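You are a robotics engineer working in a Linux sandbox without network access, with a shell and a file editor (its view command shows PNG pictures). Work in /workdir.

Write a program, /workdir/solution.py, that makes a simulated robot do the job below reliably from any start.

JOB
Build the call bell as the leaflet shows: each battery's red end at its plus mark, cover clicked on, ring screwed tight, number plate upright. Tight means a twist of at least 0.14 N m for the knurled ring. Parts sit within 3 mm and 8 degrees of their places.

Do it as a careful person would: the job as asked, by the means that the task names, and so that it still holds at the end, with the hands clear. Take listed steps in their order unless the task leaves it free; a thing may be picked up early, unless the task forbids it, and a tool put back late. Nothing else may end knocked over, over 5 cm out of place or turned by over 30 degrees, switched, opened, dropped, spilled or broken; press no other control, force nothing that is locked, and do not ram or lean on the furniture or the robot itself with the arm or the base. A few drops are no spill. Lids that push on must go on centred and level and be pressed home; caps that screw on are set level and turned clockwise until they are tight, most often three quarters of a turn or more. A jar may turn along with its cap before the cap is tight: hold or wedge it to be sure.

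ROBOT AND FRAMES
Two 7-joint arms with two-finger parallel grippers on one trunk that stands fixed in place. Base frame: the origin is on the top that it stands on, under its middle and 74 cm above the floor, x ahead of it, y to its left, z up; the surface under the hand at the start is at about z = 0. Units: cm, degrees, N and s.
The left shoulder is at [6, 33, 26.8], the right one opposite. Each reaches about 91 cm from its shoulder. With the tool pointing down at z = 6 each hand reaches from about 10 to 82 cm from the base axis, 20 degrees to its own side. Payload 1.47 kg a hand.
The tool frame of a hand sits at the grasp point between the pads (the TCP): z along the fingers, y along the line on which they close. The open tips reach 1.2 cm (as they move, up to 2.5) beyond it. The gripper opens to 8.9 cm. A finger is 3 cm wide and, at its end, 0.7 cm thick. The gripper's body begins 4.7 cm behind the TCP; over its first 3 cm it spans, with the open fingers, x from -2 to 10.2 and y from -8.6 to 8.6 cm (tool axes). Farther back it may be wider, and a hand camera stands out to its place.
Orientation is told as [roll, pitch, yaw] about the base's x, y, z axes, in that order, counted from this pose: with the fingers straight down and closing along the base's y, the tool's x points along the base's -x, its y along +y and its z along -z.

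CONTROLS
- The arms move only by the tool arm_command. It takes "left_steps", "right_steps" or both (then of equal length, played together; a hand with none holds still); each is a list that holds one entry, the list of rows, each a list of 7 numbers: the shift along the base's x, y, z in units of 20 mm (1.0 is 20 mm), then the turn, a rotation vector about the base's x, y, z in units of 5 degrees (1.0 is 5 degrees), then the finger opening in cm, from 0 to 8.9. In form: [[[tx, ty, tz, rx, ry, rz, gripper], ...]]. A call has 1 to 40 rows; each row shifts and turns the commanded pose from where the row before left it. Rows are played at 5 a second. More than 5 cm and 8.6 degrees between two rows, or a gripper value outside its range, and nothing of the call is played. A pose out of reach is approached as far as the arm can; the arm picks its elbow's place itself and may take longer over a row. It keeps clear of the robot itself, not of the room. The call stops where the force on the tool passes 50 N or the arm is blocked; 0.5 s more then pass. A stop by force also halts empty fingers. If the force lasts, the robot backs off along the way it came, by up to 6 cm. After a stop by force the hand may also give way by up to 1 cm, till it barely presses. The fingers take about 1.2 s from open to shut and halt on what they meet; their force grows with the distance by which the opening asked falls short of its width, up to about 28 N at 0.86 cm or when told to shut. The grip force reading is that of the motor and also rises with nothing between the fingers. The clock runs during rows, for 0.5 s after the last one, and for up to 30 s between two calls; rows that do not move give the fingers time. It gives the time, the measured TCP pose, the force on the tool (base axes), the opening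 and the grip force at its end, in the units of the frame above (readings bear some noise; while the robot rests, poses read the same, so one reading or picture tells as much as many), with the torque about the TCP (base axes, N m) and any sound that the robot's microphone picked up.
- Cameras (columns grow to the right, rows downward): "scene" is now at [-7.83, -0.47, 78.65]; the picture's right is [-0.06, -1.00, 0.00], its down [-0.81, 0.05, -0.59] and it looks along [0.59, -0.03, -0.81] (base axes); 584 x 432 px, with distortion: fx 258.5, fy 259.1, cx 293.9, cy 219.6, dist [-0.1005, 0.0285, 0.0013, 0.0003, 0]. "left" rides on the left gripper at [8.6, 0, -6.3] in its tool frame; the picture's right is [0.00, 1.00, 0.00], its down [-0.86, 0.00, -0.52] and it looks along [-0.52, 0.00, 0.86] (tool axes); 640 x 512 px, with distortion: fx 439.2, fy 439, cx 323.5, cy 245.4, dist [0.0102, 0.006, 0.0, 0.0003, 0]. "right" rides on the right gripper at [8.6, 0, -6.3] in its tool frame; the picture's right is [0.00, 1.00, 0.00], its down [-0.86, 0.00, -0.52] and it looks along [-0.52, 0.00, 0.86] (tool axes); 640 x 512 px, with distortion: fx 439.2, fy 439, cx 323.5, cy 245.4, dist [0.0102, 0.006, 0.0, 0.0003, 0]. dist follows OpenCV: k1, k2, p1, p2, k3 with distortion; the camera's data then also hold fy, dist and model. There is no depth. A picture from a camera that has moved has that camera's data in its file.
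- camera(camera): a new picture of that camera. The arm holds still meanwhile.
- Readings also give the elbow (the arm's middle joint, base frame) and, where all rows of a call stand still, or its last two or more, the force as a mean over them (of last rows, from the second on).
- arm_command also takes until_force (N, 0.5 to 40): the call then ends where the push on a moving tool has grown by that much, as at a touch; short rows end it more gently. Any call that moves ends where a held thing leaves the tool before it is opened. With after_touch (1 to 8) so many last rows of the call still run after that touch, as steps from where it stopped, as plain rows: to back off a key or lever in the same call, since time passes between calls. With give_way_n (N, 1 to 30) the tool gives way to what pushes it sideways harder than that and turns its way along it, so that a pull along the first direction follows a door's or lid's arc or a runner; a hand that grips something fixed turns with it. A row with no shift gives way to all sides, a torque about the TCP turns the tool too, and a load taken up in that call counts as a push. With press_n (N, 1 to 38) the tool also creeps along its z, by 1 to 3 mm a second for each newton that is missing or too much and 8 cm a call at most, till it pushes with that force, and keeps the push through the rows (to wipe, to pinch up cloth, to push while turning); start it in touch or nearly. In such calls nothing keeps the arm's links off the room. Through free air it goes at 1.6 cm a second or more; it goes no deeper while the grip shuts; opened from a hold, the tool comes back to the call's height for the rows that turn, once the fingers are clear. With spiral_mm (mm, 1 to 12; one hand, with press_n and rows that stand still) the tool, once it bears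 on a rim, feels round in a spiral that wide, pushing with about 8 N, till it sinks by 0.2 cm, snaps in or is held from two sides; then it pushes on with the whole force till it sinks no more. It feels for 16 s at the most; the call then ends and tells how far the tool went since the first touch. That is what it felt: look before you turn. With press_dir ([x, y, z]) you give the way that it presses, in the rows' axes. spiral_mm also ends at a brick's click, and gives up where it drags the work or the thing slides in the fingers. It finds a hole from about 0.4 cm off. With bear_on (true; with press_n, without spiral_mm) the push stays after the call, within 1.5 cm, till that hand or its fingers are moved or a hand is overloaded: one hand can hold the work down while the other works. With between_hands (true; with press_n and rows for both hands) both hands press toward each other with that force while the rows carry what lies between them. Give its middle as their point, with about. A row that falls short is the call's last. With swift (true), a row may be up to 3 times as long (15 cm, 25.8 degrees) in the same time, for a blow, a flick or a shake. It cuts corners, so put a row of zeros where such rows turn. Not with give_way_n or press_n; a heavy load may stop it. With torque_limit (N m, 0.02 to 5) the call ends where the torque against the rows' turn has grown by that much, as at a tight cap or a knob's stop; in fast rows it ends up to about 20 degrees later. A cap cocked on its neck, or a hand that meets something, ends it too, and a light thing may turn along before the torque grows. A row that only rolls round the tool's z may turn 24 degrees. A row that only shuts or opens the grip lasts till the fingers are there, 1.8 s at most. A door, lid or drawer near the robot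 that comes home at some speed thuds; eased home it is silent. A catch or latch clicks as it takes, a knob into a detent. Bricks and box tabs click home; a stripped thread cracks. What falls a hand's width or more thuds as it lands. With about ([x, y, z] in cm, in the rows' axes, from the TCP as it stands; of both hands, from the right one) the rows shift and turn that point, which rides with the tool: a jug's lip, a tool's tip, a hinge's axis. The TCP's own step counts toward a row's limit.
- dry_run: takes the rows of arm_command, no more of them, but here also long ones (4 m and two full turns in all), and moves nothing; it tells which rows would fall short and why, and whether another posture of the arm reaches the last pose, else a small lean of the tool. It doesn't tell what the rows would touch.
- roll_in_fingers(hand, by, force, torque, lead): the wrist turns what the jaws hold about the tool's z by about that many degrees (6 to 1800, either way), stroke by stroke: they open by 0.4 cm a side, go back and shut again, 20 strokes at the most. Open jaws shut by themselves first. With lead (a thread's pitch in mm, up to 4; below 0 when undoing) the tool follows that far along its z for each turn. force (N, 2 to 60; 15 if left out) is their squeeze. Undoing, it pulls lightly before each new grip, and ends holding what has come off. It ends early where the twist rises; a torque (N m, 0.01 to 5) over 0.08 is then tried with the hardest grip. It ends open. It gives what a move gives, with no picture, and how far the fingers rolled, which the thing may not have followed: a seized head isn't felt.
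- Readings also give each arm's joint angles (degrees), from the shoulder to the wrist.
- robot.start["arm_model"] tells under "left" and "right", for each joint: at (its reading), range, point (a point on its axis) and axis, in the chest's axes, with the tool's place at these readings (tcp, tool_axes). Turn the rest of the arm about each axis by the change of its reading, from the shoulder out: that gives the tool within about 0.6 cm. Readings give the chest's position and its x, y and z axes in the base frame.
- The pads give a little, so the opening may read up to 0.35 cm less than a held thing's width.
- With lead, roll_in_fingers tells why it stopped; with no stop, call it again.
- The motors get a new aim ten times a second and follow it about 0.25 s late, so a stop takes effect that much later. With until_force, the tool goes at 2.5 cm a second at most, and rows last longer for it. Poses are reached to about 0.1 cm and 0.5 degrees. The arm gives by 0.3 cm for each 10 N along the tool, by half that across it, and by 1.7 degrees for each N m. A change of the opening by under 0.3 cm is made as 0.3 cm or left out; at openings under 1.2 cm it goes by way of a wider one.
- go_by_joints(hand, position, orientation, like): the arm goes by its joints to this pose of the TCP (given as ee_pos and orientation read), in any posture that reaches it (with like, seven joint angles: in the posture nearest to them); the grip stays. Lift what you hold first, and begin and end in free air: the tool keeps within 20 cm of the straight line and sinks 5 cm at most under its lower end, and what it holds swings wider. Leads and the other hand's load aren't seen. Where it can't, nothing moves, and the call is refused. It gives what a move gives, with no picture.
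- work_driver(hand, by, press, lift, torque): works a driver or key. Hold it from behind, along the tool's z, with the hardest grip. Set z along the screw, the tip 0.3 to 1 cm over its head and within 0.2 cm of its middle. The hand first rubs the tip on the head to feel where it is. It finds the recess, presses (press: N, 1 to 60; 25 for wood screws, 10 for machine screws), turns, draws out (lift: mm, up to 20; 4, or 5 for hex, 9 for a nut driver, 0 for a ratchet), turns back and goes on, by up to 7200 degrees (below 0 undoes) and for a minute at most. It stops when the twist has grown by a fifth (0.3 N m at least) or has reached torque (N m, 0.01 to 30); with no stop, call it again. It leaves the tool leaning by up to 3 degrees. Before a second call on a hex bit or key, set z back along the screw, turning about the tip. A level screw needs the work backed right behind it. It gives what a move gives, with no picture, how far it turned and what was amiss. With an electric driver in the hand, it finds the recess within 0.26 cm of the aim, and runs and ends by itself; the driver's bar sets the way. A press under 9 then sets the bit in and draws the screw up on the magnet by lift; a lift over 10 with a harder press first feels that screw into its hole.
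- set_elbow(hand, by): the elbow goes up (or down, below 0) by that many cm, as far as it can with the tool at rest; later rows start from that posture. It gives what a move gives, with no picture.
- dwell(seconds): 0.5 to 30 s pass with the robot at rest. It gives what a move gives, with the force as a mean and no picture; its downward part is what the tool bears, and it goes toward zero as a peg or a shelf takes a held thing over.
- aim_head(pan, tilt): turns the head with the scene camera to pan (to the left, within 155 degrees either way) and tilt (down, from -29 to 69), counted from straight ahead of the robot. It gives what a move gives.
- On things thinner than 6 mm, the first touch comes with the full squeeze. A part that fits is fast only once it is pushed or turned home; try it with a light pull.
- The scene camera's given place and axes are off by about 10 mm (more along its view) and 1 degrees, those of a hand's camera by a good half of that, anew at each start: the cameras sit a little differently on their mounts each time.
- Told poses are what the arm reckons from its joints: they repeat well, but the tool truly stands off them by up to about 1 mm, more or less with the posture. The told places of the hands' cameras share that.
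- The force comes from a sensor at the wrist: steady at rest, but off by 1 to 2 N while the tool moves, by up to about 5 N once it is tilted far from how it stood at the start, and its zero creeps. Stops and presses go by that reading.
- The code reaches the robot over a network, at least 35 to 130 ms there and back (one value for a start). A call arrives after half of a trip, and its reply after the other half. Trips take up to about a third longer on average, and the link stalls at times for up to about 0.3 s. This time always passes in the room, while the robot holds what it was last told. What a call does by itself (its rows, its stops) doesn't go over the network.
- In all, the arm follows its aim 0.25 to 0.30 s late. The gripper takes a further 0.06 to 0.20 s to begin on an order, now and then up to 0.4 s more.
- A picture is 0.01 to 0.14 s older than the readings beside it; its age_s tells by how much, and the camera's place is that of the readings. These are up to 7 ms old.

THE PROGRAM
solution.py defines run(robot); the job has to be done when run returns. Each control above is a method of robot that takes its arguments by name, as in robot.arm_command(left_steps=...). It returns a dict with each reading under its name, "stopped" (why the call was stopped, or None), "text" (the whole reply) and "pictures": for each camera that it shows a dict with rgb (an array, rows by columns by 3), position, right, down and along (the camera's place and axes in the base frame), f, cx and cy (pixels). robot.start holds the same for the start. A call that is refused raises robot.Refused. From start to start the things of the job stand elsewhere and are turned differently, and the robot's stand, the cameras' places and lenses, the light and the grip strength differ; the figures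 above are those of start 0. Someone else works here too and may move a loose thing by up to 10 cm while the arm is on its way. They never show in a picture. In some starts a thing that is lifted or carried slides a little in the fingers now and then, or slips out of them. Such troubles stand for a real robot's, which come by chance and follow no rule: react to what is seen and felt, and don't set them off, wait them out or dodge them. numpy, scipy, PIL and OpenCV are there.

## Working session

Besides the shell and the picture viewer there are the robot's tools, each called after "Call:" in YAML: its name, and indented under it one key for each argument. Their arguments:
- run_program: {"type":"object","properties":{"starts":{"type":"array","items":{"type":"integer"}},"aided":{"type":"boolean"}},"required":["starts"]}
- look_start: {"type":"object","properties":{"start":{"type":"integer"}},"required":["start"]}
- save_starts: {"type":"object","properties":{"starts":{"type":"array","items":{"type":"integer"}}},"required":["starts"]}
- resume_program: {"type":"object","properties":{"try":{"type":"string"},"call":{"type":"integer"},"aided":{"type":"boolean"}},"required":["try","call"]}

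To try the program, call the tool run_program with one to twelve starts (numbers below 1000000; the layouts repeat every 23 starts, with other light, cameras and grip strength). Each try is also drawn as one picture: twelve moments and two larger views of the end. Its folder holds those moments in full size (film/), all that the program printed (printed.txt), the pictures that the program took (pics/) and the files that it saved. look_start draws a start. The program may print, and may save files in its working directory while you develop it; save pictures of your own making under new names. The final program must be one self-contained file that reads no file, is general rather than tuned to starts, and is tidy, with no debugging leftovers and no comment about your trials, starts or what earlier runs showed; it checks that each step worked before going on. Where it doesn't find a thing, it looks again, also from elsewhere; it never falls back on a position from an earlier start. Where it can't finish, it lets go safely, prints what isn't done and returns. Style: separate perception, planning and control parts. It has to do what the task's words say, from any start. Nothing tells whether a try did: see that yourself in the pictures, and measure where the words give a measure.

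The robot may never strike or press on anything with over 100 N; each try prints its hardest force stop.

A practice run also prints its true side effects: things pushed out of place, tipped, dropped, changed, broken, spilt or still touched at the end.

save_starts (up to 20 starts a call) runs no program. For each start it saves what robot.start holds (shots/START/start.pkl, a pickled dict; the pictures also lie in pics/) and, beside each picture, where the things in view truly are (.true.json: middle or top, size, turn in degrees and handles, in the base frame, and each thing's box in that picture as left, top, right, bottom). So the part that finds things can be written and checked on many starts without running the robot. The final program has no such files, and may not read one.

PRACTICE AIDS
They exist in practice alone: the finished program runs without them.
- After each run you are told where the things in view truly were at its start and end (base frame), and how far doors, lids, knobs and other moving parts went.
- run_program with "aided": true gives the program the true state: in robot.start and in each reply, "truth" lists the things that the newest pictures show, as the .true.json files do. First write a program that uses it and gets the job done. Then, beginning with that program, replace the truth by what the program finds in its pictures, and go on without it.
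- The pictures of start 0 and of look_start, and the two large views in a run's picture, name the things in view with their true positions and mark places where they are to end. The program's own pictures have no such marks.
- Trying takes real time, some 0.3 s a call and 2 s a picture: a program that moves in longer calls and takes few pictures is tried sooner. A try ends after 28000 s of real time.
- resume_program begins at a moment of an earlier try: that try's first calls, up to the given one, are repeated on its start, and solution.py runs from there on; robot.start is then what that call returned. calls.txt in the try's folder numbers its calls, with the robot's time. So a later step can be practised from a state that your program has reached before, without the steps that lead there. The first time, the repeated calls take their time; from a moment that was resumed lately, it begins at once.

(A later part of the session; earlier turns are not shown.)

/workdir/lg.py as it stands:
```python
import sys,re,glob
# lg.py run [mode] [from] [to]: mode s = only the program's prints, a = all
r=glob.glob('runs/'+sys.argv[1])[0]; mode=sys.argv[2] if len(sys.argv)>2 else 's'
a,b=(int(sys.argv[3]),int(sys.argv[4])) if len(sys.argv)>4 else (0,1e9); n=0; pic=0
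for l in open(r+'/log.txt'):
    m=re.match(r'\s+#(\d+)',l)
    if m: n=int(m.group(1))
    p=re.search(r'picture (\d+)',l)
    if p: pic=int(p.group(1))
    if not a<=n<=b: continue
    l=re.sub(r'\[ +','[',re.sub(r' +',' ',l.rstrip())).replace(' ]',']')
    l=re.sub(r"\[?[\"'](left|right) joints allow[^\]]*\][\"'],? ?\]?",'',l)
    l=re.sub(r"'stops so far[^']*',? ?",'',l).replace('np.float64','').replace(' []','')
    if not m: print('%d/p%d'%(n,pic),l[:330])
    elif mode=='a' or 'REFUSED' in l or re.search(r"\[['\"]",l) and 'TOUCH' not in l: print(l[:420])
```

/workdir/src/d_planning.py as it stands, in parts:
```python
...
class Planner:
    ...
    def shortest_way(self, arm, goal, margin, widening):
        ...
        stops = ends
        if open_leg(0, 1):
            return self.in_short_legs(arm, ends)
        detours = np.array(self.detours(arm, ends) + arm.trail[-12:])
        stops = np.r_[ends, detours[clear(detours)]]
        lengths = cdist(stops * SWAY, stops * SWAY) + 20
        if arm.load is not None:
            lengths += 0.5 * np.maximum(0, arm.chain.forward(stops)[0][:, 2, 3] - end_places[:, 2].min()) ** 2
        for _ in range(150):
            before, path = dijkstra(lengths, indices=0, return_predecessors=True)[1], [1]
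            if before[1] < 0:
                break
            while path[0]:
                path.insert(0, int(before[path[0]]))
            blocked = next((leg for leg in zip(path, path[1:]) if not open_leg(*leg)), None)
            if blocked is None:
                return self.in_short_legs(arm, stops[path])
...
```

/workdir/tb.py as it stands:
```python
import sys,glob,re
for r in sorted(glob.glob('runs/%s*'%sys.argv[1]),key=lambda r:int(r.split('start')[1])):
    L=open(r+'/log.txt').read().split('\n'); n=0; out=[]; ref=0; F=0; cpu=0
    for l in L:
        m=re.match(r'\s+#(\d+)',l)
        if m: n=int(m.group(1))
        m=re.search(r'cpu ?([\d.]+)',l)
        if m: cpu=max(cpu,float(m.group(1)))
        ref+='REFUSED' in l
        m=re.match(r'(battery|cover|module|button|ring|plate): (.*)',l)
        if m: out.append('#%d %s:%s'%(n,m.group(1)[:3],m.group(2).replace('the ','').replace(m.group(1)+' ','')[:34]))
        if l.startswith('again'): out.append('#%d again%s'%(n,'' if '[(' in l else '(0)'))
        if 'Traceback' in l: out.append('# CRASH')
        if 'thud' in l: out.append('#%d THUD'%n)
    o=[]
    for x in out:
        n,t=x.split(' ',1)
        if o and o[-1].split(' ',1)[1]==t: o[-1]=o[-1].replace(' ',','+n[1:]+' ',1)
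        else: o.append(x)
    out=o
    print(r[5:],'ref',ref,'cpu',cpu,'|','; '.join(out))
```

```bash
cd /workdir && sed -i 's/for _ in range(150):/for _ in range(400):/' src/d_planning.py && ./build.sh; export OMP_NUM_THREADS=1 OPENBLAS_NUM_THREADS=1; (timeout 560 python sim.py -j 3 2 5 14 18 4 9 12 13 > o1.txt 2>&1 &  timeout 560 python sim.py -j 4 2 5 14 18 4 9 16 7 > o2.txt 2>&1; wait); cat o1.txt o2.txt | cut -c1-230
```

```text
 2 ok bat:l25 bat:r25F cov:r12 mod:r24 but:r0 rin:r12 pla:r0 legs 110 short [array([ 119.,  -38.,  -84.,   81.,  -39.,  101., -151.])] 26s
 5 ok bat:r17F bat:r25F cov:r0 mod:r0 but:r24 rin:r0 pla:r12 legs 131 short  31s
14 ok bat:l17F bat:l12F aside bat:l17 cov:l12 mod:l12 but:l12 rin:l12 pla:l0 legs 168 short [array([  68.,  -35.,  -77.,  170.,  -64.,   38., -128.]), array([  77.,  -47.,  -82.,  170.,  -73.,   49., -132.])] 67s
18 ok bat:l17F bat:l17F cov:l0 mod:l12 but:l12 rin:l12 pla:r12 legs 123 short  37s
 4 ok bat:l25 bat:l17F cov:l12 mod:l0 but:l0 rin:l0 pla:l0 legs 94 short  23s
 9 ok bat:l25 bat:l44F cov:l0 mod:l0 but:l0 rin:l12 pla:l0 legs 98 short  29s
12 ok bat:l17 bat:l17 cov:l0 mod:l0 but:l24 rin:l0 pla:l12 legs 91 short  22s
13 ok bat:l25 bat:l0 aside bat:l25 cov:l0 mod:l0 but:l0 rin:l12 pla:l12 legs 97 short  31s
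 2 ok bat:l17 bat:r25F cov:r0 mod:r12 but:r0 rin:r12 pla:r0 legs 119 short [array([ 119.,  -38.,  -84.,   81.,  -39.,  101., -151.])] 26s
 5 ok bat:l25 view(bat d36 a28) bat:r25F cov:r12 mod:r0 but:r0 rin:r0 pla:r12 legs 112 short  26s
14 ok bat:l17F bat:l12F aside bat:l17 cov:l12 mod:l12 but:l12 rin:l12 pla:l0 legs 169 short [array([  68.,  -35.,  -77.,  170.,  -64.,   38., -128.]), array([  77.,  -47.,  -82.,  170.,  -73.,   49., -132.])] 68s
18 ok bat:l17F bat:l17F cov:l0 mod:l0 but:l0 rin:l0 pla:l0 legs 131 short  41s
 4 ok bat:l25 bat:l34F cov:l0 mod:l0 but:l0 rin:l0 pla:l0 legs 95 short  29s
 9 ok bat:l25 bat:l44 cov:l0 mod:l0 but:l0 rin:l12 pla:l0 legs 97 short  31s
16 ok bat:l25 bat:l0F aside bat:l25 cov:l0 mod:l0 but:l12 rin:l0 pla:l0 legs 126 short  38s
 7 ok bat:l44 bat:l25F cov:l12 mod:l0 but:l24 rin:l0 pla:l0 legs 107 short [array([ -79.,   10.,   90.,   87.,   -9.,  107., -166.])] 26s
```

Call:
run_program:
  starts: [142,145,146,147,148,149,150,151,152,153,154,156]

```text
start 142: the program ran to its end; ended at 320 s after 177 calls; force stops 0; side effects: none; picture: runs/034_start142/film.png
truly, at the start (base frame, cm): call bell foot middle [39.1, 14.2, 1.4], turned -172.0 degrees; bell battery middle [19.9, 25.5, 0.7], turned -109.0 degrees; bell battery middle [6.8, 3.1, 0.7], turned 59.0 degrees; radio module middle [61.4, 18.5, 2.1], turned 65.0 degrees; bell button middle [67.5, 15.7, 1.5], turned -2.0 degrees; table number plate middle [57.4, 3.9, 4.0], turned 176.0 degrees; battery cover middle [26.0, -0.4, 1.8], turned 96.0 degrees; knurled ring middle [52.7, 11.6, 2.1], turned -91.0 degrees; call bell leaflet middle [40.0, -16.9, 13.3], turned 173.0 degrees; bell parts board middle [58.0, 11.4, 1.0], turned 176.0 degrees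; battery board middle [19.4, 8.8, 0.9], turned 180.0 degrees
truly, at the end (base frame, cm): call bell foot middle [39.0, 14.2, 1.4], turned -172.0 degrees; bell battery middle [33.8, 14.6, 2.4], turned -172.0 degrees; bell battery middle [4.3, 3.6, 0.7], turned 61.0 degrees; radio module middle [61.4, 18.5, 2.1], turned 65.0 degrees; bell button middle [67.5, 15.7, 1.5], turned -2.0 degrees; table number plate middle [57.4, 3.9, 4.0], turned 176.0 degrees; battery cover middle [26.0, -0.4, 1.8], turned 96.0 degrees; knurled ring middle [52.7, 11.6, 2.1], turned -91.0 degrees
Not done: battery, cover, module, button, ring, plate (the battery could not be fitted)

start 145: the program ran to its end; ended at 606 s after 370 calls; force stops 0; side effects: none; picture: runs/034_start145/film.png
truly, at the start (base frame, cm): call bell foot middle [49.9, 9.8, 1.4], turned -90.0 degrees; bell battery middle [35.8, 16.5, 1.7], turned -79.0 degrees; bell battery middle [19.1, 26.2, 0.7], turned 132.0 degrees; radio module middle [60.2, 4.6, 1.7], turned 141.0 degrees; bell button middle [79.1, 14.2, 1.4], turned 79.0 degrees; table number plate middle [69.7, 5.9, 4.0], turned -179.0 degrees; battery cover middle [24.8, 4.9, 2.1], turned 25.0 degrees; knurled ring middle [62.2, 13.3, 2.1], turned -104.0 degrees; call bell leaflet middle [47.6, -11.2, 13.3], turned -176.0 degrees; battery board middle [30.5, 10.8, 0.9], turned -180.0 degrees; bell parts board middle [69.5, 13.4, 1.0], turned -179.0 degrees
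truly, at the end (base frame, cm): call bell foot middle [50.0, 9.8, 1.4], turned -90.0 degrees; bell button middle [48.8, 13.5, 3.8], turned 9.0 degrees; table number plate middle [53.9, 9.8, 4.4], turned -90.0 degrees; battery cover middle [48.8, 6.1, 2.5], turned 90.0 degrees; knurled ring middle [48.7, 13.5, 2.6], turned -80.0 degrees
The call bell is built.

start 146: the program ran to its end; ended at 594 s after 368 calls; force stops 0; side effects: none; picture: runs/034_start146/film.png
truly, at the start (base frame, cm): call bell foot middle [50.7, 6.5, 1.4], turned 30.0 degrees; bell battery middle [37.2, 22.9, 0.7], turned -86.0 degrees; bell battery middle [25.8, 15.9, 1.7], turned -118.0 degrees; radio module middle [71.3, 18.7, 2.1], turned 91.0 degrees; bell button middle [78.2, 14.1, 1.8], turned -66.0 degrees; table number plate middle [71.0, 2.4, 4.0], turned 177.0 degrees; battery cover middle [33.4, 3.9, 2.1], turned -76.0 degrees; knurled ring middle [71.3, 8.9, 2.1], turned 177.0 degrees; call bell leaflet middle [51.3, -13.7, 13.3], turned 179.0 degrees; bell parts board middle [71.3, 9.9, 1.0], turned 177.0 degrees; battery board middle [31.7, 11.1, 0.9], turned 179.0 degrees
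truly, at the end (base frame, cm): call bell foot middle [51.8, 14.6, 1.4], turned 45.0 degrees; bell button middle [50.1, 11.2, 3.8], turned -72.0 degrees; table number plate middle [49.1, 17.4, 4.4], turned -135.0 degrees; battery cover middle [55.3, 16.3, 2.5], turned 45.0 degrees; knurled ring middle [50.1, 11.1, 2.6], turned -163.0 degrees
The call bell is built.

start 147: the program ran to its end; ended at 561 s after 333 calls; force stops 0; side effects: none; picture: runs/034_start147/film.png
truly, at the start (base frame, cm): call bell foot middle [46.3, 12.6, 1.4], turned -173.0 degrees; bell battery middle [28.2, 14.1, 1.7], turned 100.0 degrees; bell battery middle [20.0, 15.0, 1.7], turned -87.0 degrees; radio module middle [57.3, 25.9, 2.1], turned -54.0 degrees; bell button middle [63.5, 15.4, 1.8], turned -31.0 degrees; table number plate middle [66.3, 10.0, 4.0], turned -177.0 degrees; battery cover middle [25.1, 3.8, 2.1], turned -117.0 degrees; knurled ring middle [75.0, 14.6, 2.0], turned 90.0 degrees; call bell leaflet middle [45.6, -10.8, 13.3], turned -171.0 degrees; bell parts board middle [65.9, 17.5, 1.0], turned -177.0 degrees; battery board middle [23.5, 12.9, 0.9], turned 180.0 degrees
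truly, at the end (base frame, cm): call bell foot middle [46.3, 12.7, 1.4], turned -174.0 degrees; bell button middle [49.9, 14.3, 3.8], turned -12.0 degrees; table number plate middle [46.7, 8.8, 4.4], turned -174.0 degrees; battery cover middle [42.5, 13.5, 2.5], turned -174.0 degrees; knurled ring middle [49.8, 14.3, 2.6], turned 96.0 degrees
The call bell is built.

start 148: the program ran to its end; ended at 514 s after 333 calls; force stops 0; side effects: none; picture: runs/034_start148/film.png
truly, at the start (base frame, cm): call bell foot middle [45.7, 8.2, 1.4], turned 85.0 degrees; bell battery middle [25.5, 19.6, 1.7], turned 160.0 degrees; bell battery middle [16.0, 18.6, 1.5], turned -174.0 degrees; radio module middle [64.2, 19.7, 2.1], turned -66.0 degrees; bell button middle [71.2, 17.7, 1.8], turned 20.0 degrees; table number plate middle [62.6, 5.6, 4.0], turned 178.0 degrees; battery cover middle [16.4, 4.7, 2.1], turned 132.0 degrees; knurled ring middle [62.9, 12.1, 2.1], turned 178.0 degrees; call bell leaflet middle [35.3, -14.7, 13.3], turned -173.0 degrees; bell parts board middle [63.0, 13.1, 1.0], turned 178.0 degrees; battery board middle [21.6, 9.5, 0.9], turned -165.0 degrees
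truly, at the end (base frame, cm): call bell foot middle [45.7, 8.2, 1.4], turned 85.0 degrees; bell button middle [46.6, 4.4, 3.8], turned -42.0 degrees; table number plate middle [41.9, 8.5, 4.4], turned 85.0 degrees; battery cover middle [47.2, 11.8, 2.5], turned 85.0 degrees; knurled ring middle [46.6, 4.4, 2.6], turned 141.0 degrees
The call bell is built.

start 149: the program ran to its end; ended at 570 s after 363 calls; force stops 0; side effects: none; picture: runs/034_start149/film.png
truly, at the start (base frame, cm): call bell foot middle [48.4, 12.6, 1.4], turned -61.0 degrees; bell battery middle [30.1, 22.7, 0.7], turned -101.0 degrees; bell battery middle [22.0, 14.1, 1.7], turned -50.0 degrees; radio module middle [61.6, 10.8, 2.1], turned 12.0 degrees; bell button middle [71.8, 20.1, 1.5], turned -30.0 degrees; table number plate middle [67.9, 2.4, 4.0], turned 179.0 degrees; battery cover middle [28.2, 1.1, 2.1], turned 83.0 degrees; knurled ring middle [68.1, 8.9, 2.1], turned 179.0 degrees; call bell leaflet middle [54.7, -15.8, 13.3], turned -176.0 degrees; bell parts board middle [68.1, 9.9, 1.0], turned 179.0 degrees; battery board middle [28.6, 10.4, 0.9], turned -178.0 degrees
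truly, at the end (base frame, cm): call bell foot middle [52.4, 17.9, 1.4], turned -68.0 degrees; bell button middle [49.9, 20.9, 3.8], turned -134.0 degrees; table number plate middle [56.1, 19.4, 4.4], turned -68.0 degrees; battery cover middle [52.7, 14.0, 2.5], turned 112.0 degrees; knurled ring middle [50.0, 20.9, 2.6], turned -146.0 degrees
The call bell is built.

start 150: the program ran to its end; ended at 618 s after 378 calls; force stops 0; side effects: none; picture: runs/034_start150/film.png
truly, at the start (base frame, cm): call bell foot middle [52.3, 11.1, 1.4], turned 110.0 degrees; bell battery middle [33.0, 15.1, 1.7], turned -145.0 degrees; bell battery middle [26.3, 18.7, 1.7], turned -151.0 degrees; radio module middle [65.7, 12.8, 2.1], turned 19.0 degrees; bell button middle [79.3, -1.2, 1.6], turned 33.0 degrees; table number plate middle [69.9, -4.1, 4.0], turned 174.0 degrees; battery cover middle [35.6, 4.1, 2.1], turned 177.0 degrees; knurled ring middle [64.0, 1.4, 2.1], turned -88.0 degrees; call bell leaflet middle [39.8, -17.4, 13.3], turned 168.0 degrees; battery board middle [30.4, 9.7, 0.9], turned 162.0 degrees; bell parts board middle [70.7, 3.4, 1.0], turned 174.0 degrees
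truly, at the end (base frame, cm): call bell foot middle [52.4, 11.1, 1.4], turned 111.0 degrees; bell battery middle [52.7, 13.8, 2.4], turned -68.0 degrees; bell button middle [54.9, 8.2, 3.8], turned -17.0 degrees; table number plate middle [48.8, 9.7, 4.4], turned 111.0 degrees; battery cover middle [52.2, 15.0, 2.5], turned 111.0 degrees; knurled ring middle [54.9, 8.1, 2.6], turned -68.0 degrees
The call bell is built.

start 151: the program ran to its end; ended at 1046 s after 552 calls; force stops 0; side effects: none; picture: runs/034_start151/film.png
truly, at the start (base frame, cm): call bell foot middle [50.5, 9.9, 1.4], turned -74.0 degrees; bell battery middle [38.9, 18.9, 1.7], turned 147.0 degrees; bell battery middle [28.7, 13.3, 1.7], turned -125.0 degrees; radio module middle [62.9, 18.9, 1.9], turned -96.0 degrees; bell button middle [62.8, -1.4, 1.6], turned 77.0 degrees; table number plate middle [70.9, 2.7, 4.0], turned -167.0 degrees; battery cover middle [29.8, 3.8, 2.1], turned 37.0 degrees; knurled ring middle [74.9, 11.8, 2.1], turned -58.0 degrees; call bell leaflet middle [54.4, -16.7, 13.3], turned 175.0 degrees; battery board middle [32.0, 11.0, 0.9], turned 175.0 degrees; bell parts board middle [69.2, 10.0, 1.0], turned -167.0 degrees
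truly, at the end (base frame, cm): call bell foot middle [44.7, 5.8, 1.4], turned -44.0 degrees; bell button middle [41.2, 7.5, 3.8], turned 99.0 degrees; table number plate middle [55.0, 0.8, 0.3], turned 54.0 degrees; battery cover middle [46.5, 2.4, 2.5], turned 136.0 degrees; knurled ring middle [41.2, 7.5, 2.6], turned -7.0 degrees
Not done: plate (the plate could not be fitted)

start 152: the program ran to its end; ended at 660 s after 396 calls; force stops 0; side effects: none; picture: runs/034_start152/film.png
truly, at the start (base frame, cm): call bell foot middle [26.4, 24.9, 1.4], turned 65.0 degrees; bell battery middle [6.7, 20.1, 1.7], turned -137.0 degrees; bell battery middle [2.0, 13.2, 1.7], turned -4.0 degrees; radio module middle [30.6, 40.7, 2.1], turned 177.0 degrees; bell button middle [40.9, 50.3, 1.8], turned -60.0 degrees; table number plate middle [45.8, 32.4, 4.0], turned -141.0 degrees; battery cover middle [14.6, 9.7, 2.1], turned 16.0 degrees; knurled ring middle [41.7, 37.4, 2.1], turned -141.0 degrees; call bell leaflet middle [41.9, 4.9, 13.3], turned -137.0 degrees; bell parts board middle [41.0, 38.2, 1.0], turned -141.0 degrees; red uniform t-shirt middle [68.4, 46.4, 4.0], its own corners (two of the hem, then the upper outer ends) [[61.0, 55.7, 0.6], [69.9, 46.4, 0.2], [53.4, 46.8, 0.9], [68.0, 57.1, 0.1]], the middle of its top edge [73.6, 35.8, 0.5], 13% lying open; battery board middle [8.3, 14.8, 0.9], turned -137.0 degrees
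truly, at the end (base frame, cm): call bell foot middle [26.2, 24.9, 1.4], turned 65.0 degrees; bell button middle [25.7, 21.1, 3.8], turned 169.0 degrees; table number plate middle [22.7, 26.5, 4.4], turned 65.0 degrees; battery cover middle [28.9, 27.7, 2.5], turned 65.0 degrees; knurled ring middle [25.7, 21.0, 2.6], turned 90.0 degrees
The call bell is built.

start 153: the program ran to its end; ended at 513 s after 329 calls; force stops 0; side effects: none; picture: runs/034_start153/film.png
truly, at the start (base frame, cm): call bell foot middle [52.7, 14.3, 1.4], turned 77.0 degrees; bell battery middle [41.3, 9.4, 0.7], turned 126.0 degrees; bell battery middle [24.7, 15.7, 1.7], turned -30.0 degrees; radio module middle [79.0, 15.6, 2.1], turned -130.0 degrees; bell button middle [71.7, 13.9, 1.8], turned -81.0 degrees; table number plate middle [69.8, -0.1, 4.0], turned 177.0 degrees; battery cover middle [33.9, 2.3, 2.1], turned -15.0 degrees; knurled ring middle [64.0, 5.6, 2.1], turned -32.0 degrees; call bell leaflet middle [47.9, -16.9, 13.3], turned 172.0 degrees; battery board middle [30.3, 8.6, 0.9], turned 169.0 degrees
truly, at the end (base frame, cm): call bell foot middle [52.5, 14.4, 1.4], turned 77.0 degrees; bell button middle [52.9, 10.6, 3.8], turned -41.0 degrees; table number plate middle [48.7, 15.2, 4.4], turned 77.0 degrees; battery cover middle [54.5, 17.7, 2.5], turned -103.0 degrees; knurled ring middle [52.8, 10.5, 2.6], turned -17.0 degrees
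The call bell is built.

start 154: the program ran to its end; ended at 709 s after 412 calls; force stops 0; side effects: none; picture: runs/034_start154/film.png
truly, at the start (base frame, cm): call bell foot middle [46.9, 10.0, 1.4], turned -24.0 degrees; bell battery middle [27.5, 19.8, 1.7], turned -76.0 degrees; bell battery middle [19.2, 20.5, 0.7], turned -75.0 degrees; radio module middle [72.5, 21.1, 2.1], turned -20.0 degrees; bell button middle [75.5, 14.2, 1.4], turned 73.0 degrees; table number plate middle [66.6, 7.5, 4.0], turned -177.0 degrees; battery cover middle [20.9, 5.4, 2.1], turned 1.0 degrees; knurled ring middle [63.8, 13.0, 2.1], turned 103.0 degrees; call bell leaflet middle [46.2, -12.4, 13.3], turned 180.0 degrees; bell parts board middle [66.1, 15.0, 1.0], turned -177.0 degrees; battery board middle [23.1, 10.7, 0.9], turned -168.0 degrees; red uniform t-shirt middle [93.1, 5.7, 4.0], its own corners (two of the hem, then the upper outer ends) [[92.5, 17.5, 0.6], [94.3, 4.8, 0.2], [81.2, 14.7, 0.9], [99.0, 14.6, 0.1]], the middle of its top edge [91.2, -6.0, 0.5], 13% lying open
truly, at the end (base frame, cm): call bell foot middle [46.8, 10.0, 1.4], turned -25.0 degrees; bell button middle [42.9, 10.4, 3.8], turned 41.0 degrees; table number plate middle [48.4, 13.5, 4.4], turned -24.0 degrees; battery cover middle [49.6, 7.4, 2.5], turned 155.0 degrees; knurled ring middle [42.9, 10.5, 2.6], turned 123.0 degrees
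The call bell is built.

start 156: the program ran to its end; ended at 614 s after 354 calls; force stops 0; side effects: none; picture: runs/034_start156/film.png
truly, at the start (base frame, cm): call bell foot middle [28.4, 22.6, 1.4], turned 36.0 degrees; bell battery middle [13.0, 21.6, 0.7], turned 97.0 degrees; bell battery middle [4.7, 9.3, 1.7], turned 171.0 degrees; radio module middle [40.2, 28.8, 2.1], turned -44.0 degrees; bell button middle [55.8, 31.0, 1.8], turned -67.0 degrees; table number plate middle [49.1, 28.3, 4.0], turned -143.0 degrees; battery cover middle [18.6, 0.5, 2.1], turned 60.0 degrees; knurled ring middle [48.5, 38.5, 2.1], turned -110.0 degrees; call bell leaflet middle [48.3, 1.7, 13.3], turned -140.0 degrees; bell parts board middle [44.6, 34.3, 1.0], turned -143.0 degrees; battery board middle [13.1, 7.4, 0.9], turned -141.0 degrees
truly, at the end (base frame, cm): call bell foot middle [28.4, 22.7, 1.4], turned 36.0 degrees; bell button middle [26.2, 19.5, 3.8], turned 11.0 degrees; table number plate middle [26.1, 25.8, 4.4], turned 36.0 degrees; battery cover middle [32.1, 23.9, 2.5], turned -144.0 degrees; knurled ring middle [26.1, 19.5, 2.6], turned -152.0 degrees
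The call bell is built.
```

```bash
cd /workdir && python tb.py 034 | cut -c1-520; python sc.py 034_start142 | cut -c1-190 | head -9; python lg.py 034_start142 a 70 88 | grep -v picture | cut -c1-220;  python sc.py 034_start151 | cut -c1-250 | grep " pla " | head -12
```

```text
034_start142 ref 1 cpu 11.0 | #79 bat:fingers did not close on it; #87,91,95,99,103,107,111,115,119,123,127,131,135,139,143,147,151,155,159,163,167,171,175 bat:there is no way to get hold of it
034_start145 ref 1 cpu 10.9 | #217,229 but:it did not go into its seat
034_start146 ref 0 cpu 11.2 | #319,323 pla:left hand met something on its way; #325 pla:slipped out of fingers; #346 again; #349 pla:foot has been moved
034_start147 ref 0 cpu 11.0 | #318 pla:it did not go into its seat
034_start148 ref 0 cpu 11.3 | 
034_start149 ref 0 cpu 11.0 | #303,306 pla:left hand met something on its way; #317 again; #320 pla:foot has been moved; #332 pla:it did not go into its seat
034_start150 ref 0 cpu 12.2 | #90 bat:slipped out of fingers; #99 again
034_start151 ref 0 cpu 11.1 | #70 bat:fingers did not close on it; #74 again; #308 pla:slipped out of fingers; #313 again(0); #315,319 again; #327,338,349,360,370,379,388,397,408,417,427,437,447,456,467,477,487,498,509,518,529,539,549 pla:fingers met something on way down
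034_start152 ref 2 cpu 12.0 | 
034_start153 ref 0 cpu 10.9 | 
034_start154 ref 0 cpu 20.9 | #160 THUD; #160 cov:slipped out of fingers; #306 rin:slipped out of fingers
034_start156 ref 0 cpu 11.0 | 

25/p9 bat (19.9 25.5 0.7) y161 t0 s72/77 plan 6.7 chk0.98 held l-25 w1.37 i270 pl0.7 touch0.47 touchcpu0.0>-0.11
51/p15 bat (33.8 14.6 2.4) y98 t0 s73/78 pressed0.03
64/p17 bat (33.8 14.6 2.4) y98 t0 s76/76
69/p19 bat (6.8 3.1 0.7) y-31 t0 s80/75 plan 22.2 chk0.74 [the fingers did not close on it]
87/p22 bat (4.3 3.6 0.7) y-29 t0 s73/70 plan  [there is no way to get hold of it]
91/p24 bat (4.3 3.6 0.7) y-29 t0 s72/70 plan  [there is no way to get hold of it]
95/p26 bat (4.3 3.6 0.7) y-29 t0 s72/75 plan  [there is no way to get hold of it]
99/p28 bat (4.3 3.6 0.7) y-29 t0 s72/73 plan  [there is no way to get hold of it]
 #70 t129 cpu4.5 ar l [9.22, 4.49, 11.91] [-0.1, -13.0, -149.9] F [-0.4, -0.3, -0.3] Mz 0.01 w 6.16
 #71 t132 cpu0.8 go l [30.25, 0.07, 11.56] [4.7, 32.3, 134.2] F [-0.1, 0.0, -0.7] Mz 0.02 w 6.16 q [44, -8, -2, 163, -43, -9, 40] dq 10
 #72 t135 cpu0.0 go l [14.62, 12.77, 13.07] [0.0, 55.0, 50.9] F [-0.5, -1.5, -1.4] Mz -0.06 w 6.16 q [9, 14, -5, 158, -128, -61, 7] dq 0
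 #73 t136 cpu0.0 go l [9.38, 6.41, 7.4] [0.1, 55.3, 50.9] F [-0.9, -1.3, -1.3] Mz 0.0 w 6.16 q [21, 27, 0, 165, -100, -52, -14] dq 1
74/p20  check battery 0.74 [0.05 -0.02 -0. -0.01 -0.02 0.37]
 #75 t138 cpu0.0 ar l [7.79, 4.37, 5.45] [-0.4, 54.8, 50.4] F [-0.8, -1.4, -1.2] Mz -0.02 w 6.16 {'until_force': 12}
 #76 t141 cpu0.0 ar l [7.79, 4.41, 2.75] [0.3, 54.5, 51.5] F [-0.8, -1.3, -1.1] Mz -0.02 w 6.16 {'until_force': 5}
 #77 t143 cpu0.0 ar l [7.8, 4.4, 2.75] [0.6, 54.8, 51.7] F [-1.0, -1.3, -0.9] Mz 0.0 w 0.0
 #78 t145 cpu0.0 ar l [7.8, 4.4, 2.74] [0.6, 54.8, 51.7] F [-1.1, -1.3, -0.9] Mz 0.01 w 6.16
 #79 t147 cpu0.0 ar l [7.7, 4.38, 5.5] [-0.1, 55.0, 50.7] F [-0.9, -1.5, -1.1] Mz -0.01 w 6.16
79/p20 battery: the fingers did not close on it
 #80 t150 cpu1.2 go l [14.68, 12.76, 13.06] [-0.2, 55.1, 50.7] F [-0.8, -1.8, -0.7] Mz -0.04 w 6.19 q [9, 15, -5, 157, -128, -61, 7] dq 0
 #81 t152 cpu0.0 go l [31.36, 0.26, 10.7] [-0.9, 31.2, 125.5] F [0.1, 0.1, -0.5] Mz 0.0 w 6.19 q [40, -5, 0, 159, -56, -8, 42] dq 2
 #82 t154 cpu0.0 go l [9.57, 3.85, 11.88] [-0.1, -13.1, -164.8] F [-0.5, -0.1, -0.6] Mz 0.01 w 6.16 q [74, -25, 1, 161, 19, 46, 77] dq 1
 #84 t157 cpu0.5 go l [11.76, 5.29, 16.09] [0.2, -12.8, -104.7] F [-0.1, -0.5, -0.4] Mz 0.01 w 6.16 q [25, -62, 47, 164, 55, 69, 108] dq 0
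 #85 go_by_joints REFUSED it found no way there; nothing moved [7.57 5.89 11.9] [37.36 -61.79 53.44 170. 62.39 61.83 115.63]
 #86 t158 cpu0.0 go l [8.29, 5.57, 11.92] [0.0, -13.0, -119.9] F [0.2, -0.8, -0.7] Mz -0.01 w 6.19 q [50, -45, 36, 170, 46, 48, 108] dq 0
87/p22  level 0.91 0.92 tilt 0.9
87/p22 locate battery [4.3 3.64 0.68] yaw -29.3 tilt 0.0 [0.73 0.7]
87/p22  misfit 34.11 -1.72 52.3
87/p22 plans
87/p22 battery: there is no way to get hold of it
 #88 t164 cpu3.3 go l [9.5, 8.9, 17.28] [0.1, -13.0, -135.0] F [-0.7, -0.4, -1.1] Mz 0.0 w 6.16 q [73, -53, -1, 169, 12, 59, 112] dq 0
299/p72 pla (70.8 2.8 3.9) y-167 t0 s82/69 plan 1.9 chk0.88 held l12 w0.48 i287 pl0.5 [the plate slipped out of the fingers]
313/p76 pla (66.5 7.3 0.8) y54 t79 s49/37 again again[55.0,0.9,0.2],0.8 again[44.7,5.8,1.9],0.65
321/p80 pla (55.0 0.9 0.2) y-126 t90 s79/76 plan 8.0 chk0.64 [the fingers met something on the way down]
331/p83 pla (55.1 0.9 0.2) y54 t90 s75/74 plan 11.0 chk0.59 [the fingers met something on the way down]
342/p86 pla (55.0 0.9 0.2) y-126 t90 s79/71 plan 8.3 chk0.67 [the fingers met something on the way down]
353/p89 pla (55.0 0.9 0.2) y-126 t90 s80/69 plan 11.3 chk0.77 [the fingers met something on the way down]
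364/p92 pla (55.0 0.8 0.2) y54 t90 s81/69 plan 14.2 chk0.65 [the fingers met something on the way down]
374/p95 pla (55.0 0.9 0.2) y-126 t90 s80/72 plan 14.3 chk0.62 [the fingers met something on the way down]
383/p98 pla (55.0 0.9 0.2) y54 t90 s81/65 plan 16.8 chk0.77 [the fingers met something on the way down]
392/p101 pla (55.1 0.9 0.2) y54 t90 s76/73 plan 17.3 chk0.59 [the fingers met something on the way down]
401/p104 pla (55.0 0.9 0.2) y54 t90 s80/71 plan 20.0 chk0.69 [the fingers met something on the way down]
412/p107 pla (55.0 0.9 0.2) y-126 t90 s79/73 plan 20.3 chk0.61 [the fingers met something on the way down]
```

```bash
cd /workdir && python lg.py 034_start146 a 306 327 | grep -v picture | cut -c1-250; echo; python lg.py 034_start149 a 290 321 | grep -v picture | cut -c1-250; echo; python lg.py 034_start151 a 299 328 | grep -v picture | cut -c1-250
```

```text
 #306 t499 cpu0.0 ar l [70.95, 2.36, 8.61] [-0.1, 12.2, 177.2] F [0.1, 0.6, 0.5] Mz -0.02 w 1.93 {'until_force': 12}
 #307 t502 cpu0.0 ar l [70.98, 2.37, 5.81] [0.0, 11.7, 177.7] F [-0.4, 0.4, 0.2] Mz -0.01 w 1.93 {'until_force': 5}
 #308 t503 cpu0.0 ar l [70.98, 2.37, 5.78] [0.0, 11.7, 177.7] F [0.0, 0.5, 0.7] Mz -0.01 w 0.48
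309/p69  imprint plate 182 42
 #310 t505 cpu0.1 ar l [71.01, 2.29, 8.65] [-0.1, 12.1, 177.2] F [0.0, 0.9, 0.3] Mz -0.03 w 0.48
310/p69  placing 1.2
 #311 t507 cpu0.2 go l [66.11, 3.49, 9.85] [-2.7, 6.0, 140.2] F [0.0, 0.5, 0.3] Mz -0.02 w 0.48 q [26, 42, 0, 80, -2, 52, -12] dq 0
 #312 t508 cpu0.0 go l [60.51, 4.92, 10.93] [-0.1, 3.3, 103.6] F [-0.3, 0.4, 0.2] Mz 0.0 w 0.48 q [25, 33, 1, 92, 2, 53, -51] dq 0
 #313 t510 cpu0.0 go l [54.4, 6.44, 11.7] [2.8, 6.0, 66.7] F [0.3, 0.8, 0.2] Mz 0.0 w 0.52 q [26, 24, 1, 103, 7, 55, -91] dq 0
 #314 t511 cpu0.0 go l [47.79, 8.16, 12.11] [0.1, 12.1, 30.0] F [0.3, 0.6, 0.0] Mz 0.01 w 0.52 q [24, 15, 3, 115, 11, 57, -130] dq 1
 #315 t512 cpu0.0 go l [48.65, 10.04, 10.27] [-0.3, 11.8, 29.8] F [-0.9, -0.4, 5.4] Mz 0.0 w 0.52 q [23, 17, 2, 117, 11, 54, -133] dq 0
316/p70  foot [0.98 0.93] change [-0.13 -0.03 0.01 0. 0. 0.08]
 #317 t513 cpu0.2 ar l [48.38, 10.2, 10.22] [0.1, 11.7, 30.0] F [0.3, 0.6, 4.3] Mz 0.01 w 0.52 {'until_force': 12}
 #318 t514 cpu0.0 ar l [48.38, 10.14, 10.23] [0.2, 11.6, 30.0] F [0.3, 1.0, 4.3] Mz 0.02 w 0.52 {'until_force': 12}
 #319 t516 cpu0.0 ar l [48.3, 9.98, 10.12] [0.1, 11.8, 29.9] F [0.0, 0.3, 0.3] Mz 0.0 w 0.52 {'until_force': 12} ['stopped in row 3 (left hand): TOUCHt']
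319/p70 plate: the left hand met something on its way
319/p70  placing 0.4
 #320 t516 cpu0.0 go l [48.45, 10.07, 10.07] [0.0, 11.8, 29.9] F [0.1, 0.0, 0.7] Mz 0.02 w 0.48 q [22, 17, 2, 117, 11, 54, -133] dq 1
321/p71  foot [0.96 0.91] change [0.03 0. 0.01 -0.01 0.02 0.07]
 #322 t518 cpu0.1 ar l [48.42, 10.07, 10.07] [-0.1, 11.7, 29.9] F [0.7, 0.5, 2.4] Mz 0.03 w 0.48 {'until_force': 12}
 #323 t519 cpu0.0 ar l [48.35, 10.09, 9.99] [-0.2, 12.4, 29.7] F [0.1, 0.4, 1.0] Mz 0.01 w 0.48 {'until_force': 12} ['stopped in row 3 (left hand): TOUCHt']
323/p71 plate: the left hand met something on its way
 #324 t520 cpu0.1 go l [49.66, 15.43, 9.83] [-1.1, 12.1, 29.1] F [-1.8, -6.8, 8.9] Mz -0.19 w 0.64 q [17, 16, 1, 119, 12, 53, -140] dq 1
 #325 t521 cpu0.0 go l [50.34, 21.67, 9.46] [-1.1, 11.5, 29.3] F [0.4, -1.8, 12.6] Mz -0.18 w 0.96 q [12, 14, -2, 122, 11, 53, -147] dq 2
325/p71 plate: the plate slipped out of the fingers
 #326 t522 cpu0.3 go l [50.08, 21.61, 14.54] [0.0, 0.1, 14.9] F [0.0, 0.5, 0.6] Mz 0.0 w 0.52 q [15, 3, -1, 127, 0, 49, -151] dq 0
 #327 t524 cpu0.0 ar l [50.11, 21.6, 14.63] [0.0, 0.1, 14.9] F [-0.3, 0.5, 0.5] Mz 0.0 w 4.0

 #290 t462 cpu0.0 ar l [67.88, 2.47, 8.37] [0.3, 0.0, 178.2] F [-0.4, -0.8, -0.6] Mz 0.02 w 1.87 {'until_force': 12}
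 #291 t463 cpu0.0 ar l [67.87, 2.36, 8.46] [0.3, 0.0, 178.2] F [-0.4, -0.7, -0.1] Mz 0.02 w 1.87 {'until_force': 12}
 #292 t466 cpu0.0 ar l [67.81, 2.38, 5.54] [0.3, 0.0, 178.2] F [-0.3, -0.8, -0.5] Mz 0.02 w 1.87 {'until_force': 5}
 #293 t467 cpu0.0 ar l [67.83, 2.41, 5.55] [0.3, -0.5, 178.3] F [-0.3, 0.1, -0.3] Mz 0.04 w 0.48
294/p69  imprint plate 288 54
 #295 t469 cpu0.1 ar l [67.92, 2.3, 8.42] [0.2, 0.0, 178.3] F [-0.3, -0.6, -0.8] Mz 0.02 w 0.48
295/p69  placing 1.1
 #296 t471 cpu0.1 go l [61.74, 7.88, 10.05] [-0.1, 0.2, -121.3] F [-0.3, -0.7, -0.7] Mz 0.02 w 0.48 q [25, 35, -1, 90, 0, 55, 83] dq 1
 #297 t472 cpu0.0 go l [57.22, 11.1, 10.17] [0.0, -0.2, -91.1] F [-0.6, -0.5, -0.3] Mz 0.03 w 0.48 q [24, 25, 0, 106, 0, 49, 112] dq 0
 #298 t474 cpu0.0 go l [51.74, 14.51, 9.69] [0.1, 0.0, -60.6] F [-0.3, -0.5, -0.7] Mz 0.02 w 0.48 q [23, 15, -1, 122, 0, 44, 141] dq 0
299/p70  foot [0.83 0.78] change [0.07 0.01 -0.04 0.02 -0.04 0.01]
 #300 t475 cpu0.2 ar l [51.89, 14.47, 9.66] [0.0, 0.1, -60.1] F [-0.4, -0.7, -0.6] Mz 0.03 w 0.48 {'until_force': 12}
 #301 t476 cpu0.0 ar l [51.74, 14.55, 9.76] [-0.2, -0.4, -60.6] F [-0.4, -0.7, -0.9] Mz 0.02 w 0.48 {'until_force': 12}
 #302 t477 cpu0.0 ar l [51.91, 14.49, 9.65] [0.0, 0.1, -60.6] F [-0.4, -0.4, -0.5] Mz 0.02 w 0.48 {'until_force': 12}
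 #303 t479 cpu0.0 ar l [51.96, 14.49, 8.28] [0.0, 0.1, -60.1] F [-0.6, -0.7, -0.1] Mz 0.03 w 0.48 {'until_force': 12} ['stopped in row 5 (left hand): TOUCHt']
303/p70 plate: the left hand met something on its way
303/p70  placing 0.6
 #304 t479 cpu0.0 go l [51.85, 14.54, 9.7] [0.0, 0.1, -60.1] F [-0.3, -0.5, -0.7] Mz 0.02 w 0.48 q [23, 15, -1, 121, 0, 44, 142] dq 0
305/p71  foot [0.9 0.85] change [-0.03 0.02 -0.03 0.06 -0.02 0.03]
 #306 t481 cpu0.2 ar l [51.89, 14.44, 8.35] [0.0, 0.7, -60.6] F [-0.3, -0.4, -0.3] Mz 0.02 w 0.48 {'until_force': 12} ['stopped in row 5 (left hand): TOUCHt']
306/p71 plate: the left hand met something on its way
 #307 t482 cpu0.1 go l [53.35, 20.64, 8.61] [-0.5, 0.1, -60.7] F [-3.5, -4.8, 3.8] Mz 0.0 w 0.51 q [18, 16, -3, 123, 2, 42, 133] dq 3
 #308 t484 cpu0.0 go l [54.07, 27.94, 8.28] [0.2, 0.1, -60.4] F [-0.5, -0.5, -1.2] Mz 0.01 w 0.48 q [7, 15, -1, 125, 0, 41, 126] dq 0
 #309 t485 cpu0.0 ar l [54.08, 27.97, 6.32] [0.1, 0.0, -60.5] F [-0.3, -0.7, 0.3] Mz 0.01 w 0.48 {'until_force': 4.5} ['stopped in row 6 (left hand): TOUCHt']
 #310 t487 cpu0.0 ar l [54.09, 27.97, 6.32] [0.1, 0.0, -60.5] F [-0.1, -0.5, -0.3] Mz 0.02 w 1.19
 #311 t488 cpu0.0 ar l [53.98, 27.92, 4.58] [0.0, 0.0, -60.5] F [0.0, -0.8, -0.2] Mz 0.02 w 1.19 {'until_force': 4.5}
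 #312 t490 cpu0.0 ar l [54.01, 27.94, 4.59] [0.1, 0.0, -60.4] F [0.7, -0.1, -0.3] Mz 0.04 w 0.48
313/p72  imprint plate 289 61
 #314 t491 cpu0.1 ar l [54.04, 27.94, 7.63] [0.1, 0.0, -60.5] F [-0.3, -0.4, -0.8] Mz 0.01 w 0.48
314/p72  placing 0.9
 #315 t492 cpu0.0 go l [53.41, 21.14, 8.59] [0.3, -0.3, -60.5] F [0.1, -0.5, -0.4] Mz 0.02 w 0.48 q [13, 15, 1, 124, 0, 41, 134] dq 1
 #316 t494 cpu0.0 go l [51.81, 14.5, 9.62] [0.1, -0.8, -60.5] F [-0.5, -0.7, -0.2] Mz 0.03 w 0.48 q [22, 14, 0, 122, 0, 42, 141] dq 0
317/p73  foot [0.09 0.04] change [-0.05 -0.03 0. 0. -0. -0.19]
317/p73 again foot [([52.5, 18.0, 1.9], 0.74)]
 #318 t497 cpu0.9 go l [52.83, 15.0, 15.04] [0.0, -0.3, -67.6] F [-0.2, -0.7, -0.7] Mz 0.02 w 0.48 q [21, 11, 0, 117, 0, 52, 133] dq 0
 #319 t498 cpu0.0 go l [53.03, 15.9, 20.74] [-0.1, 0.0, -75.0] F [-0.2, -0.8, -0.7] Mz 0.01 w 0.48 q [20, 7, 0, 112, 0, 61, 125] dq 0
320/p74  foot [0.91 0.85] change [0.02 0.03 -0.01 -0. 0.02 -0.32]
320/p74 plate: the foot has been moved
320/p74  placing 0.9
 #321 t499 cpu0.2 go l [54.89, 17.38, 15.17] [0.0, -0.5, -71.6] F [-0.1, -0.8, -0.5] Mz 0.01 w 0.48 q [18, 13, -1, 114, 1, 53, 126] dq 0

299/p72  level 0.92 0.91 tilt 0.1
299/p72 locate plate [70.82 2.78 3.91] yaw -166.9 tilt 0.0 [0.82 0.69]
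299/p72  refit parts board [0.46 0.63] [-0.07 0.03 -0.02 0.01 -0. 0.26]
299/p72  misfit 18.82 -0.48 88.6
299/p72 plans [('left', (1.9), 0.7), ('left', (2.2), 1.6), ('left', (3.0), 0.0), ('left', (3.7), 2.8)]
 #300 t529 cpu0.7 ar l [70.02, 5.57, 15.22] [0.1, -13.1, -75.1] F [-0.2, -0.2, -0.9] Mz 0.0 w 1.88
 #301 t532 cpu0.0 go l [70.1, 2.64, 11.81] [-0.2, 12.1, -167.0] F [-0.1, -0.1, -1.1] Mz -0.02 w 1.88 q [28, 48, -1, 68, -9, 56, 45] dq 0
302/p73  check plate 0.88 [0.03 -0.03 -0. 0.02 -0.06 0.02]
 #303 t534 cpu0.0 ar l [70.83, 2.78, 8.59] [0.3, 12.0, -166.8] F [0.1, -0.2, -0.9] Mz 0.0 w 1.88 {'until_force': 12}
 #304 t537 cpu0.0 ar l [70.85, 2.78, 5.93] [-0.2, 12.0, -166.9] F [-0.1, -0.4, -0.9] Mz 0.0 w 1.88 {'until_force': 5}
 #305 t538 cpu0.0 ar l [70.84, 2.78, 5.91] [-0.2, 12.0, -166.9] F [0.1, -0.5, -0.9] Mz -0.01 w 0.48
306/p74  imprint plate 287 54
 #307 t540 cpu0.1 ar l [70.84, 2.72, 8.59] [-0.2, 12.1, -166.9] F [0.6, 0.1, -1.3] Mz -0.02 w 0.48
307/p74  placing 0.5
 #308 t542 cpu0.1 go l [63.27, 6.91, 9.37] [0.2, 9.0, -122.2] F [5.2, 3.8, -3.6] Mz -0.81 w 1.08 q [29, 38, -2, 86, -9, 55, 90] dq 1
308/p74 plate: the plate slipped out of the fingers
 #309 t544 cpu0.3 go l [63.27, 7.27, 14.66] [-0.2, 0.2, -104.9] F [0.2, -0.9, -1.0] Mz -0.01 w 0.52 q [25, 35, -2, 81, 1, 64, 99] dq 1
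 #310 t545 cpu0.0 ar l [63.36, 7.31, 14.58] [-0.1, -0.3, -104.9] F [0.1, -0.2, -0.9] Mz -0.01 w 4.0
 #312 t548 cpu0.2 go l [66.21, 6.95, 14.18] [0.2, -12.8, -179.9] F [0.0, -0.2, -0.9] Mz 0.0 w 4.0 q [20, 62, 4, 35, 2, 95, 23] dq 3
313/p76 locate plate [66.55 7.28 0.81] yaw 54.2 tilt 79.1 [0.49 0.37]
313/p76 again plate
 #314 t555 cpu3.9 go l [64.05, 6.47, 31.91] [-0.1, 15.0, 149.8] F [-0.1, 0.0, -1.1] Mz -0.02 w 4.0 q [22, 20, 2, 81, 1, 64, -6] dq 2
315/p77 again plate [([55.0, 0.9, 0.2], 0.8)]
 #316 t557 cpu1.1 go l [55.3, 0.7, 11.81] [0.0, 0.3, 150.1] F [0.2, -0.3, -1.1] Mz -0.01 w 4.0 q [32, 29, 1, 96, -1, 54, 4] dq 0
 #318 t560 cpu0.2 go l [56.48, 3.4, 11.43] [0.2, -13.0, -120.0] F [0.3, -0.4, -0.8] Mz -0.02 w 4.0 q [25, 29, 1, 97, 15, 56, 77] dq 0
319/p79  refit foot [0.06 0.11] [-0.06 -0.09 0. -0. 0. -0.32]
319/p79 again foot [([44.7, 5.8, 1.9], 0.65)]
 #320 t562 cpu0.9 go l [47.3, 7.33, 18.89] [0.3, 0.2, -150.2] F [-0.1, -0.5, -0.5] Mz 0.0 w 4.0 q [30, 5, 2, 118, 0, 57, 62] dq 2
321/p80  foot [0.86 0.81] change [-0.1 0.06 -0.04 0.01 0.02 -0.41]
321/p80  level 0.85 0.86 tilt 89.7
321/p80 locate plate [55. 0.87 0.24] yaw -125.5 tilt 90.0 [0.79 0.76]
321/p80  misfit 11.00 -4.15 115.4
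321/p80 plans [('left', (8.0), (1.0)), ('right', (42.7), (1.0)), ('right', (44.7), (1.9)), ('right', (46.2), (2.6))]
 #322 t567 cpu2.6 ar l [47.33, 7.31, 18.81] [0.1, 0.0, -150.1] F [-0.3, -0.2, -1.2] Mz 0.0 w 7.2
 #323 t569 cpu0.0 go l [56.16, -0.05, 8.36] [0.1, -26.6, 144.4] F [-0.2, -0.4, -0.4] Mz -0.03 w 7.2 q [33, 69, 2, 31, -2, 106, -1] dq 2
324/p81  check plate 0.64 [0.07 -0.04 -0.03 -0.23 -0.5 -0.41]
 #325 t572 cpu0.0 ar l [55.05, 0.84, 5.48] [0.0, -26.7, 144.0] F [-0.1, -0.2, -1.0] Mz -0.02 w 7.2 {'until_force': 12}
 #326 t574 cpu0.0 ar l [55.07, 0.79, 3.19] [-0.5, -26.4, 144.3] F [-0.9, 0.3, 0.7] Mz 0.03 w 7.2 {'until_force': 5} ['stopped in row 11 (left hand): TOUCHt']
 #327 t576 cpu0.0 ar l [55.05, 0.82, 5.53] [-0.4, -26.3, 144.2] F [0.1, -0.2, -0.9] Mz -0.02 w 7.2
327/p81 plate: the fingers met something on the way down
 #328 t577 cpu0.4 go l [57.58, -0.72, 11.42] [0.0, -13.3, 150.0] F [0.0, -0.3, -0.7] Mz -0.03 w 7.2 q [32, 48, 2, 64, -1, 82, 4] dq 1
```

```bash
cd /workdir && python - <<'EOF'
import cv2,numpy as np
L=[('151',74),('151',77),('151',81),('146',69),('146',70),('149',69),('149',70),('149',72)]
ims=[cv2.resize(cv2.imread('runs/034_start%s/v%03d.png'%x),(400,320)) for x in L]
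cv2.imwrite('v/a.png',np.vstack([np.hstack(ims[:4]),np.hstack(ims[4:])]))
EOF
```

```text
(no output)
```

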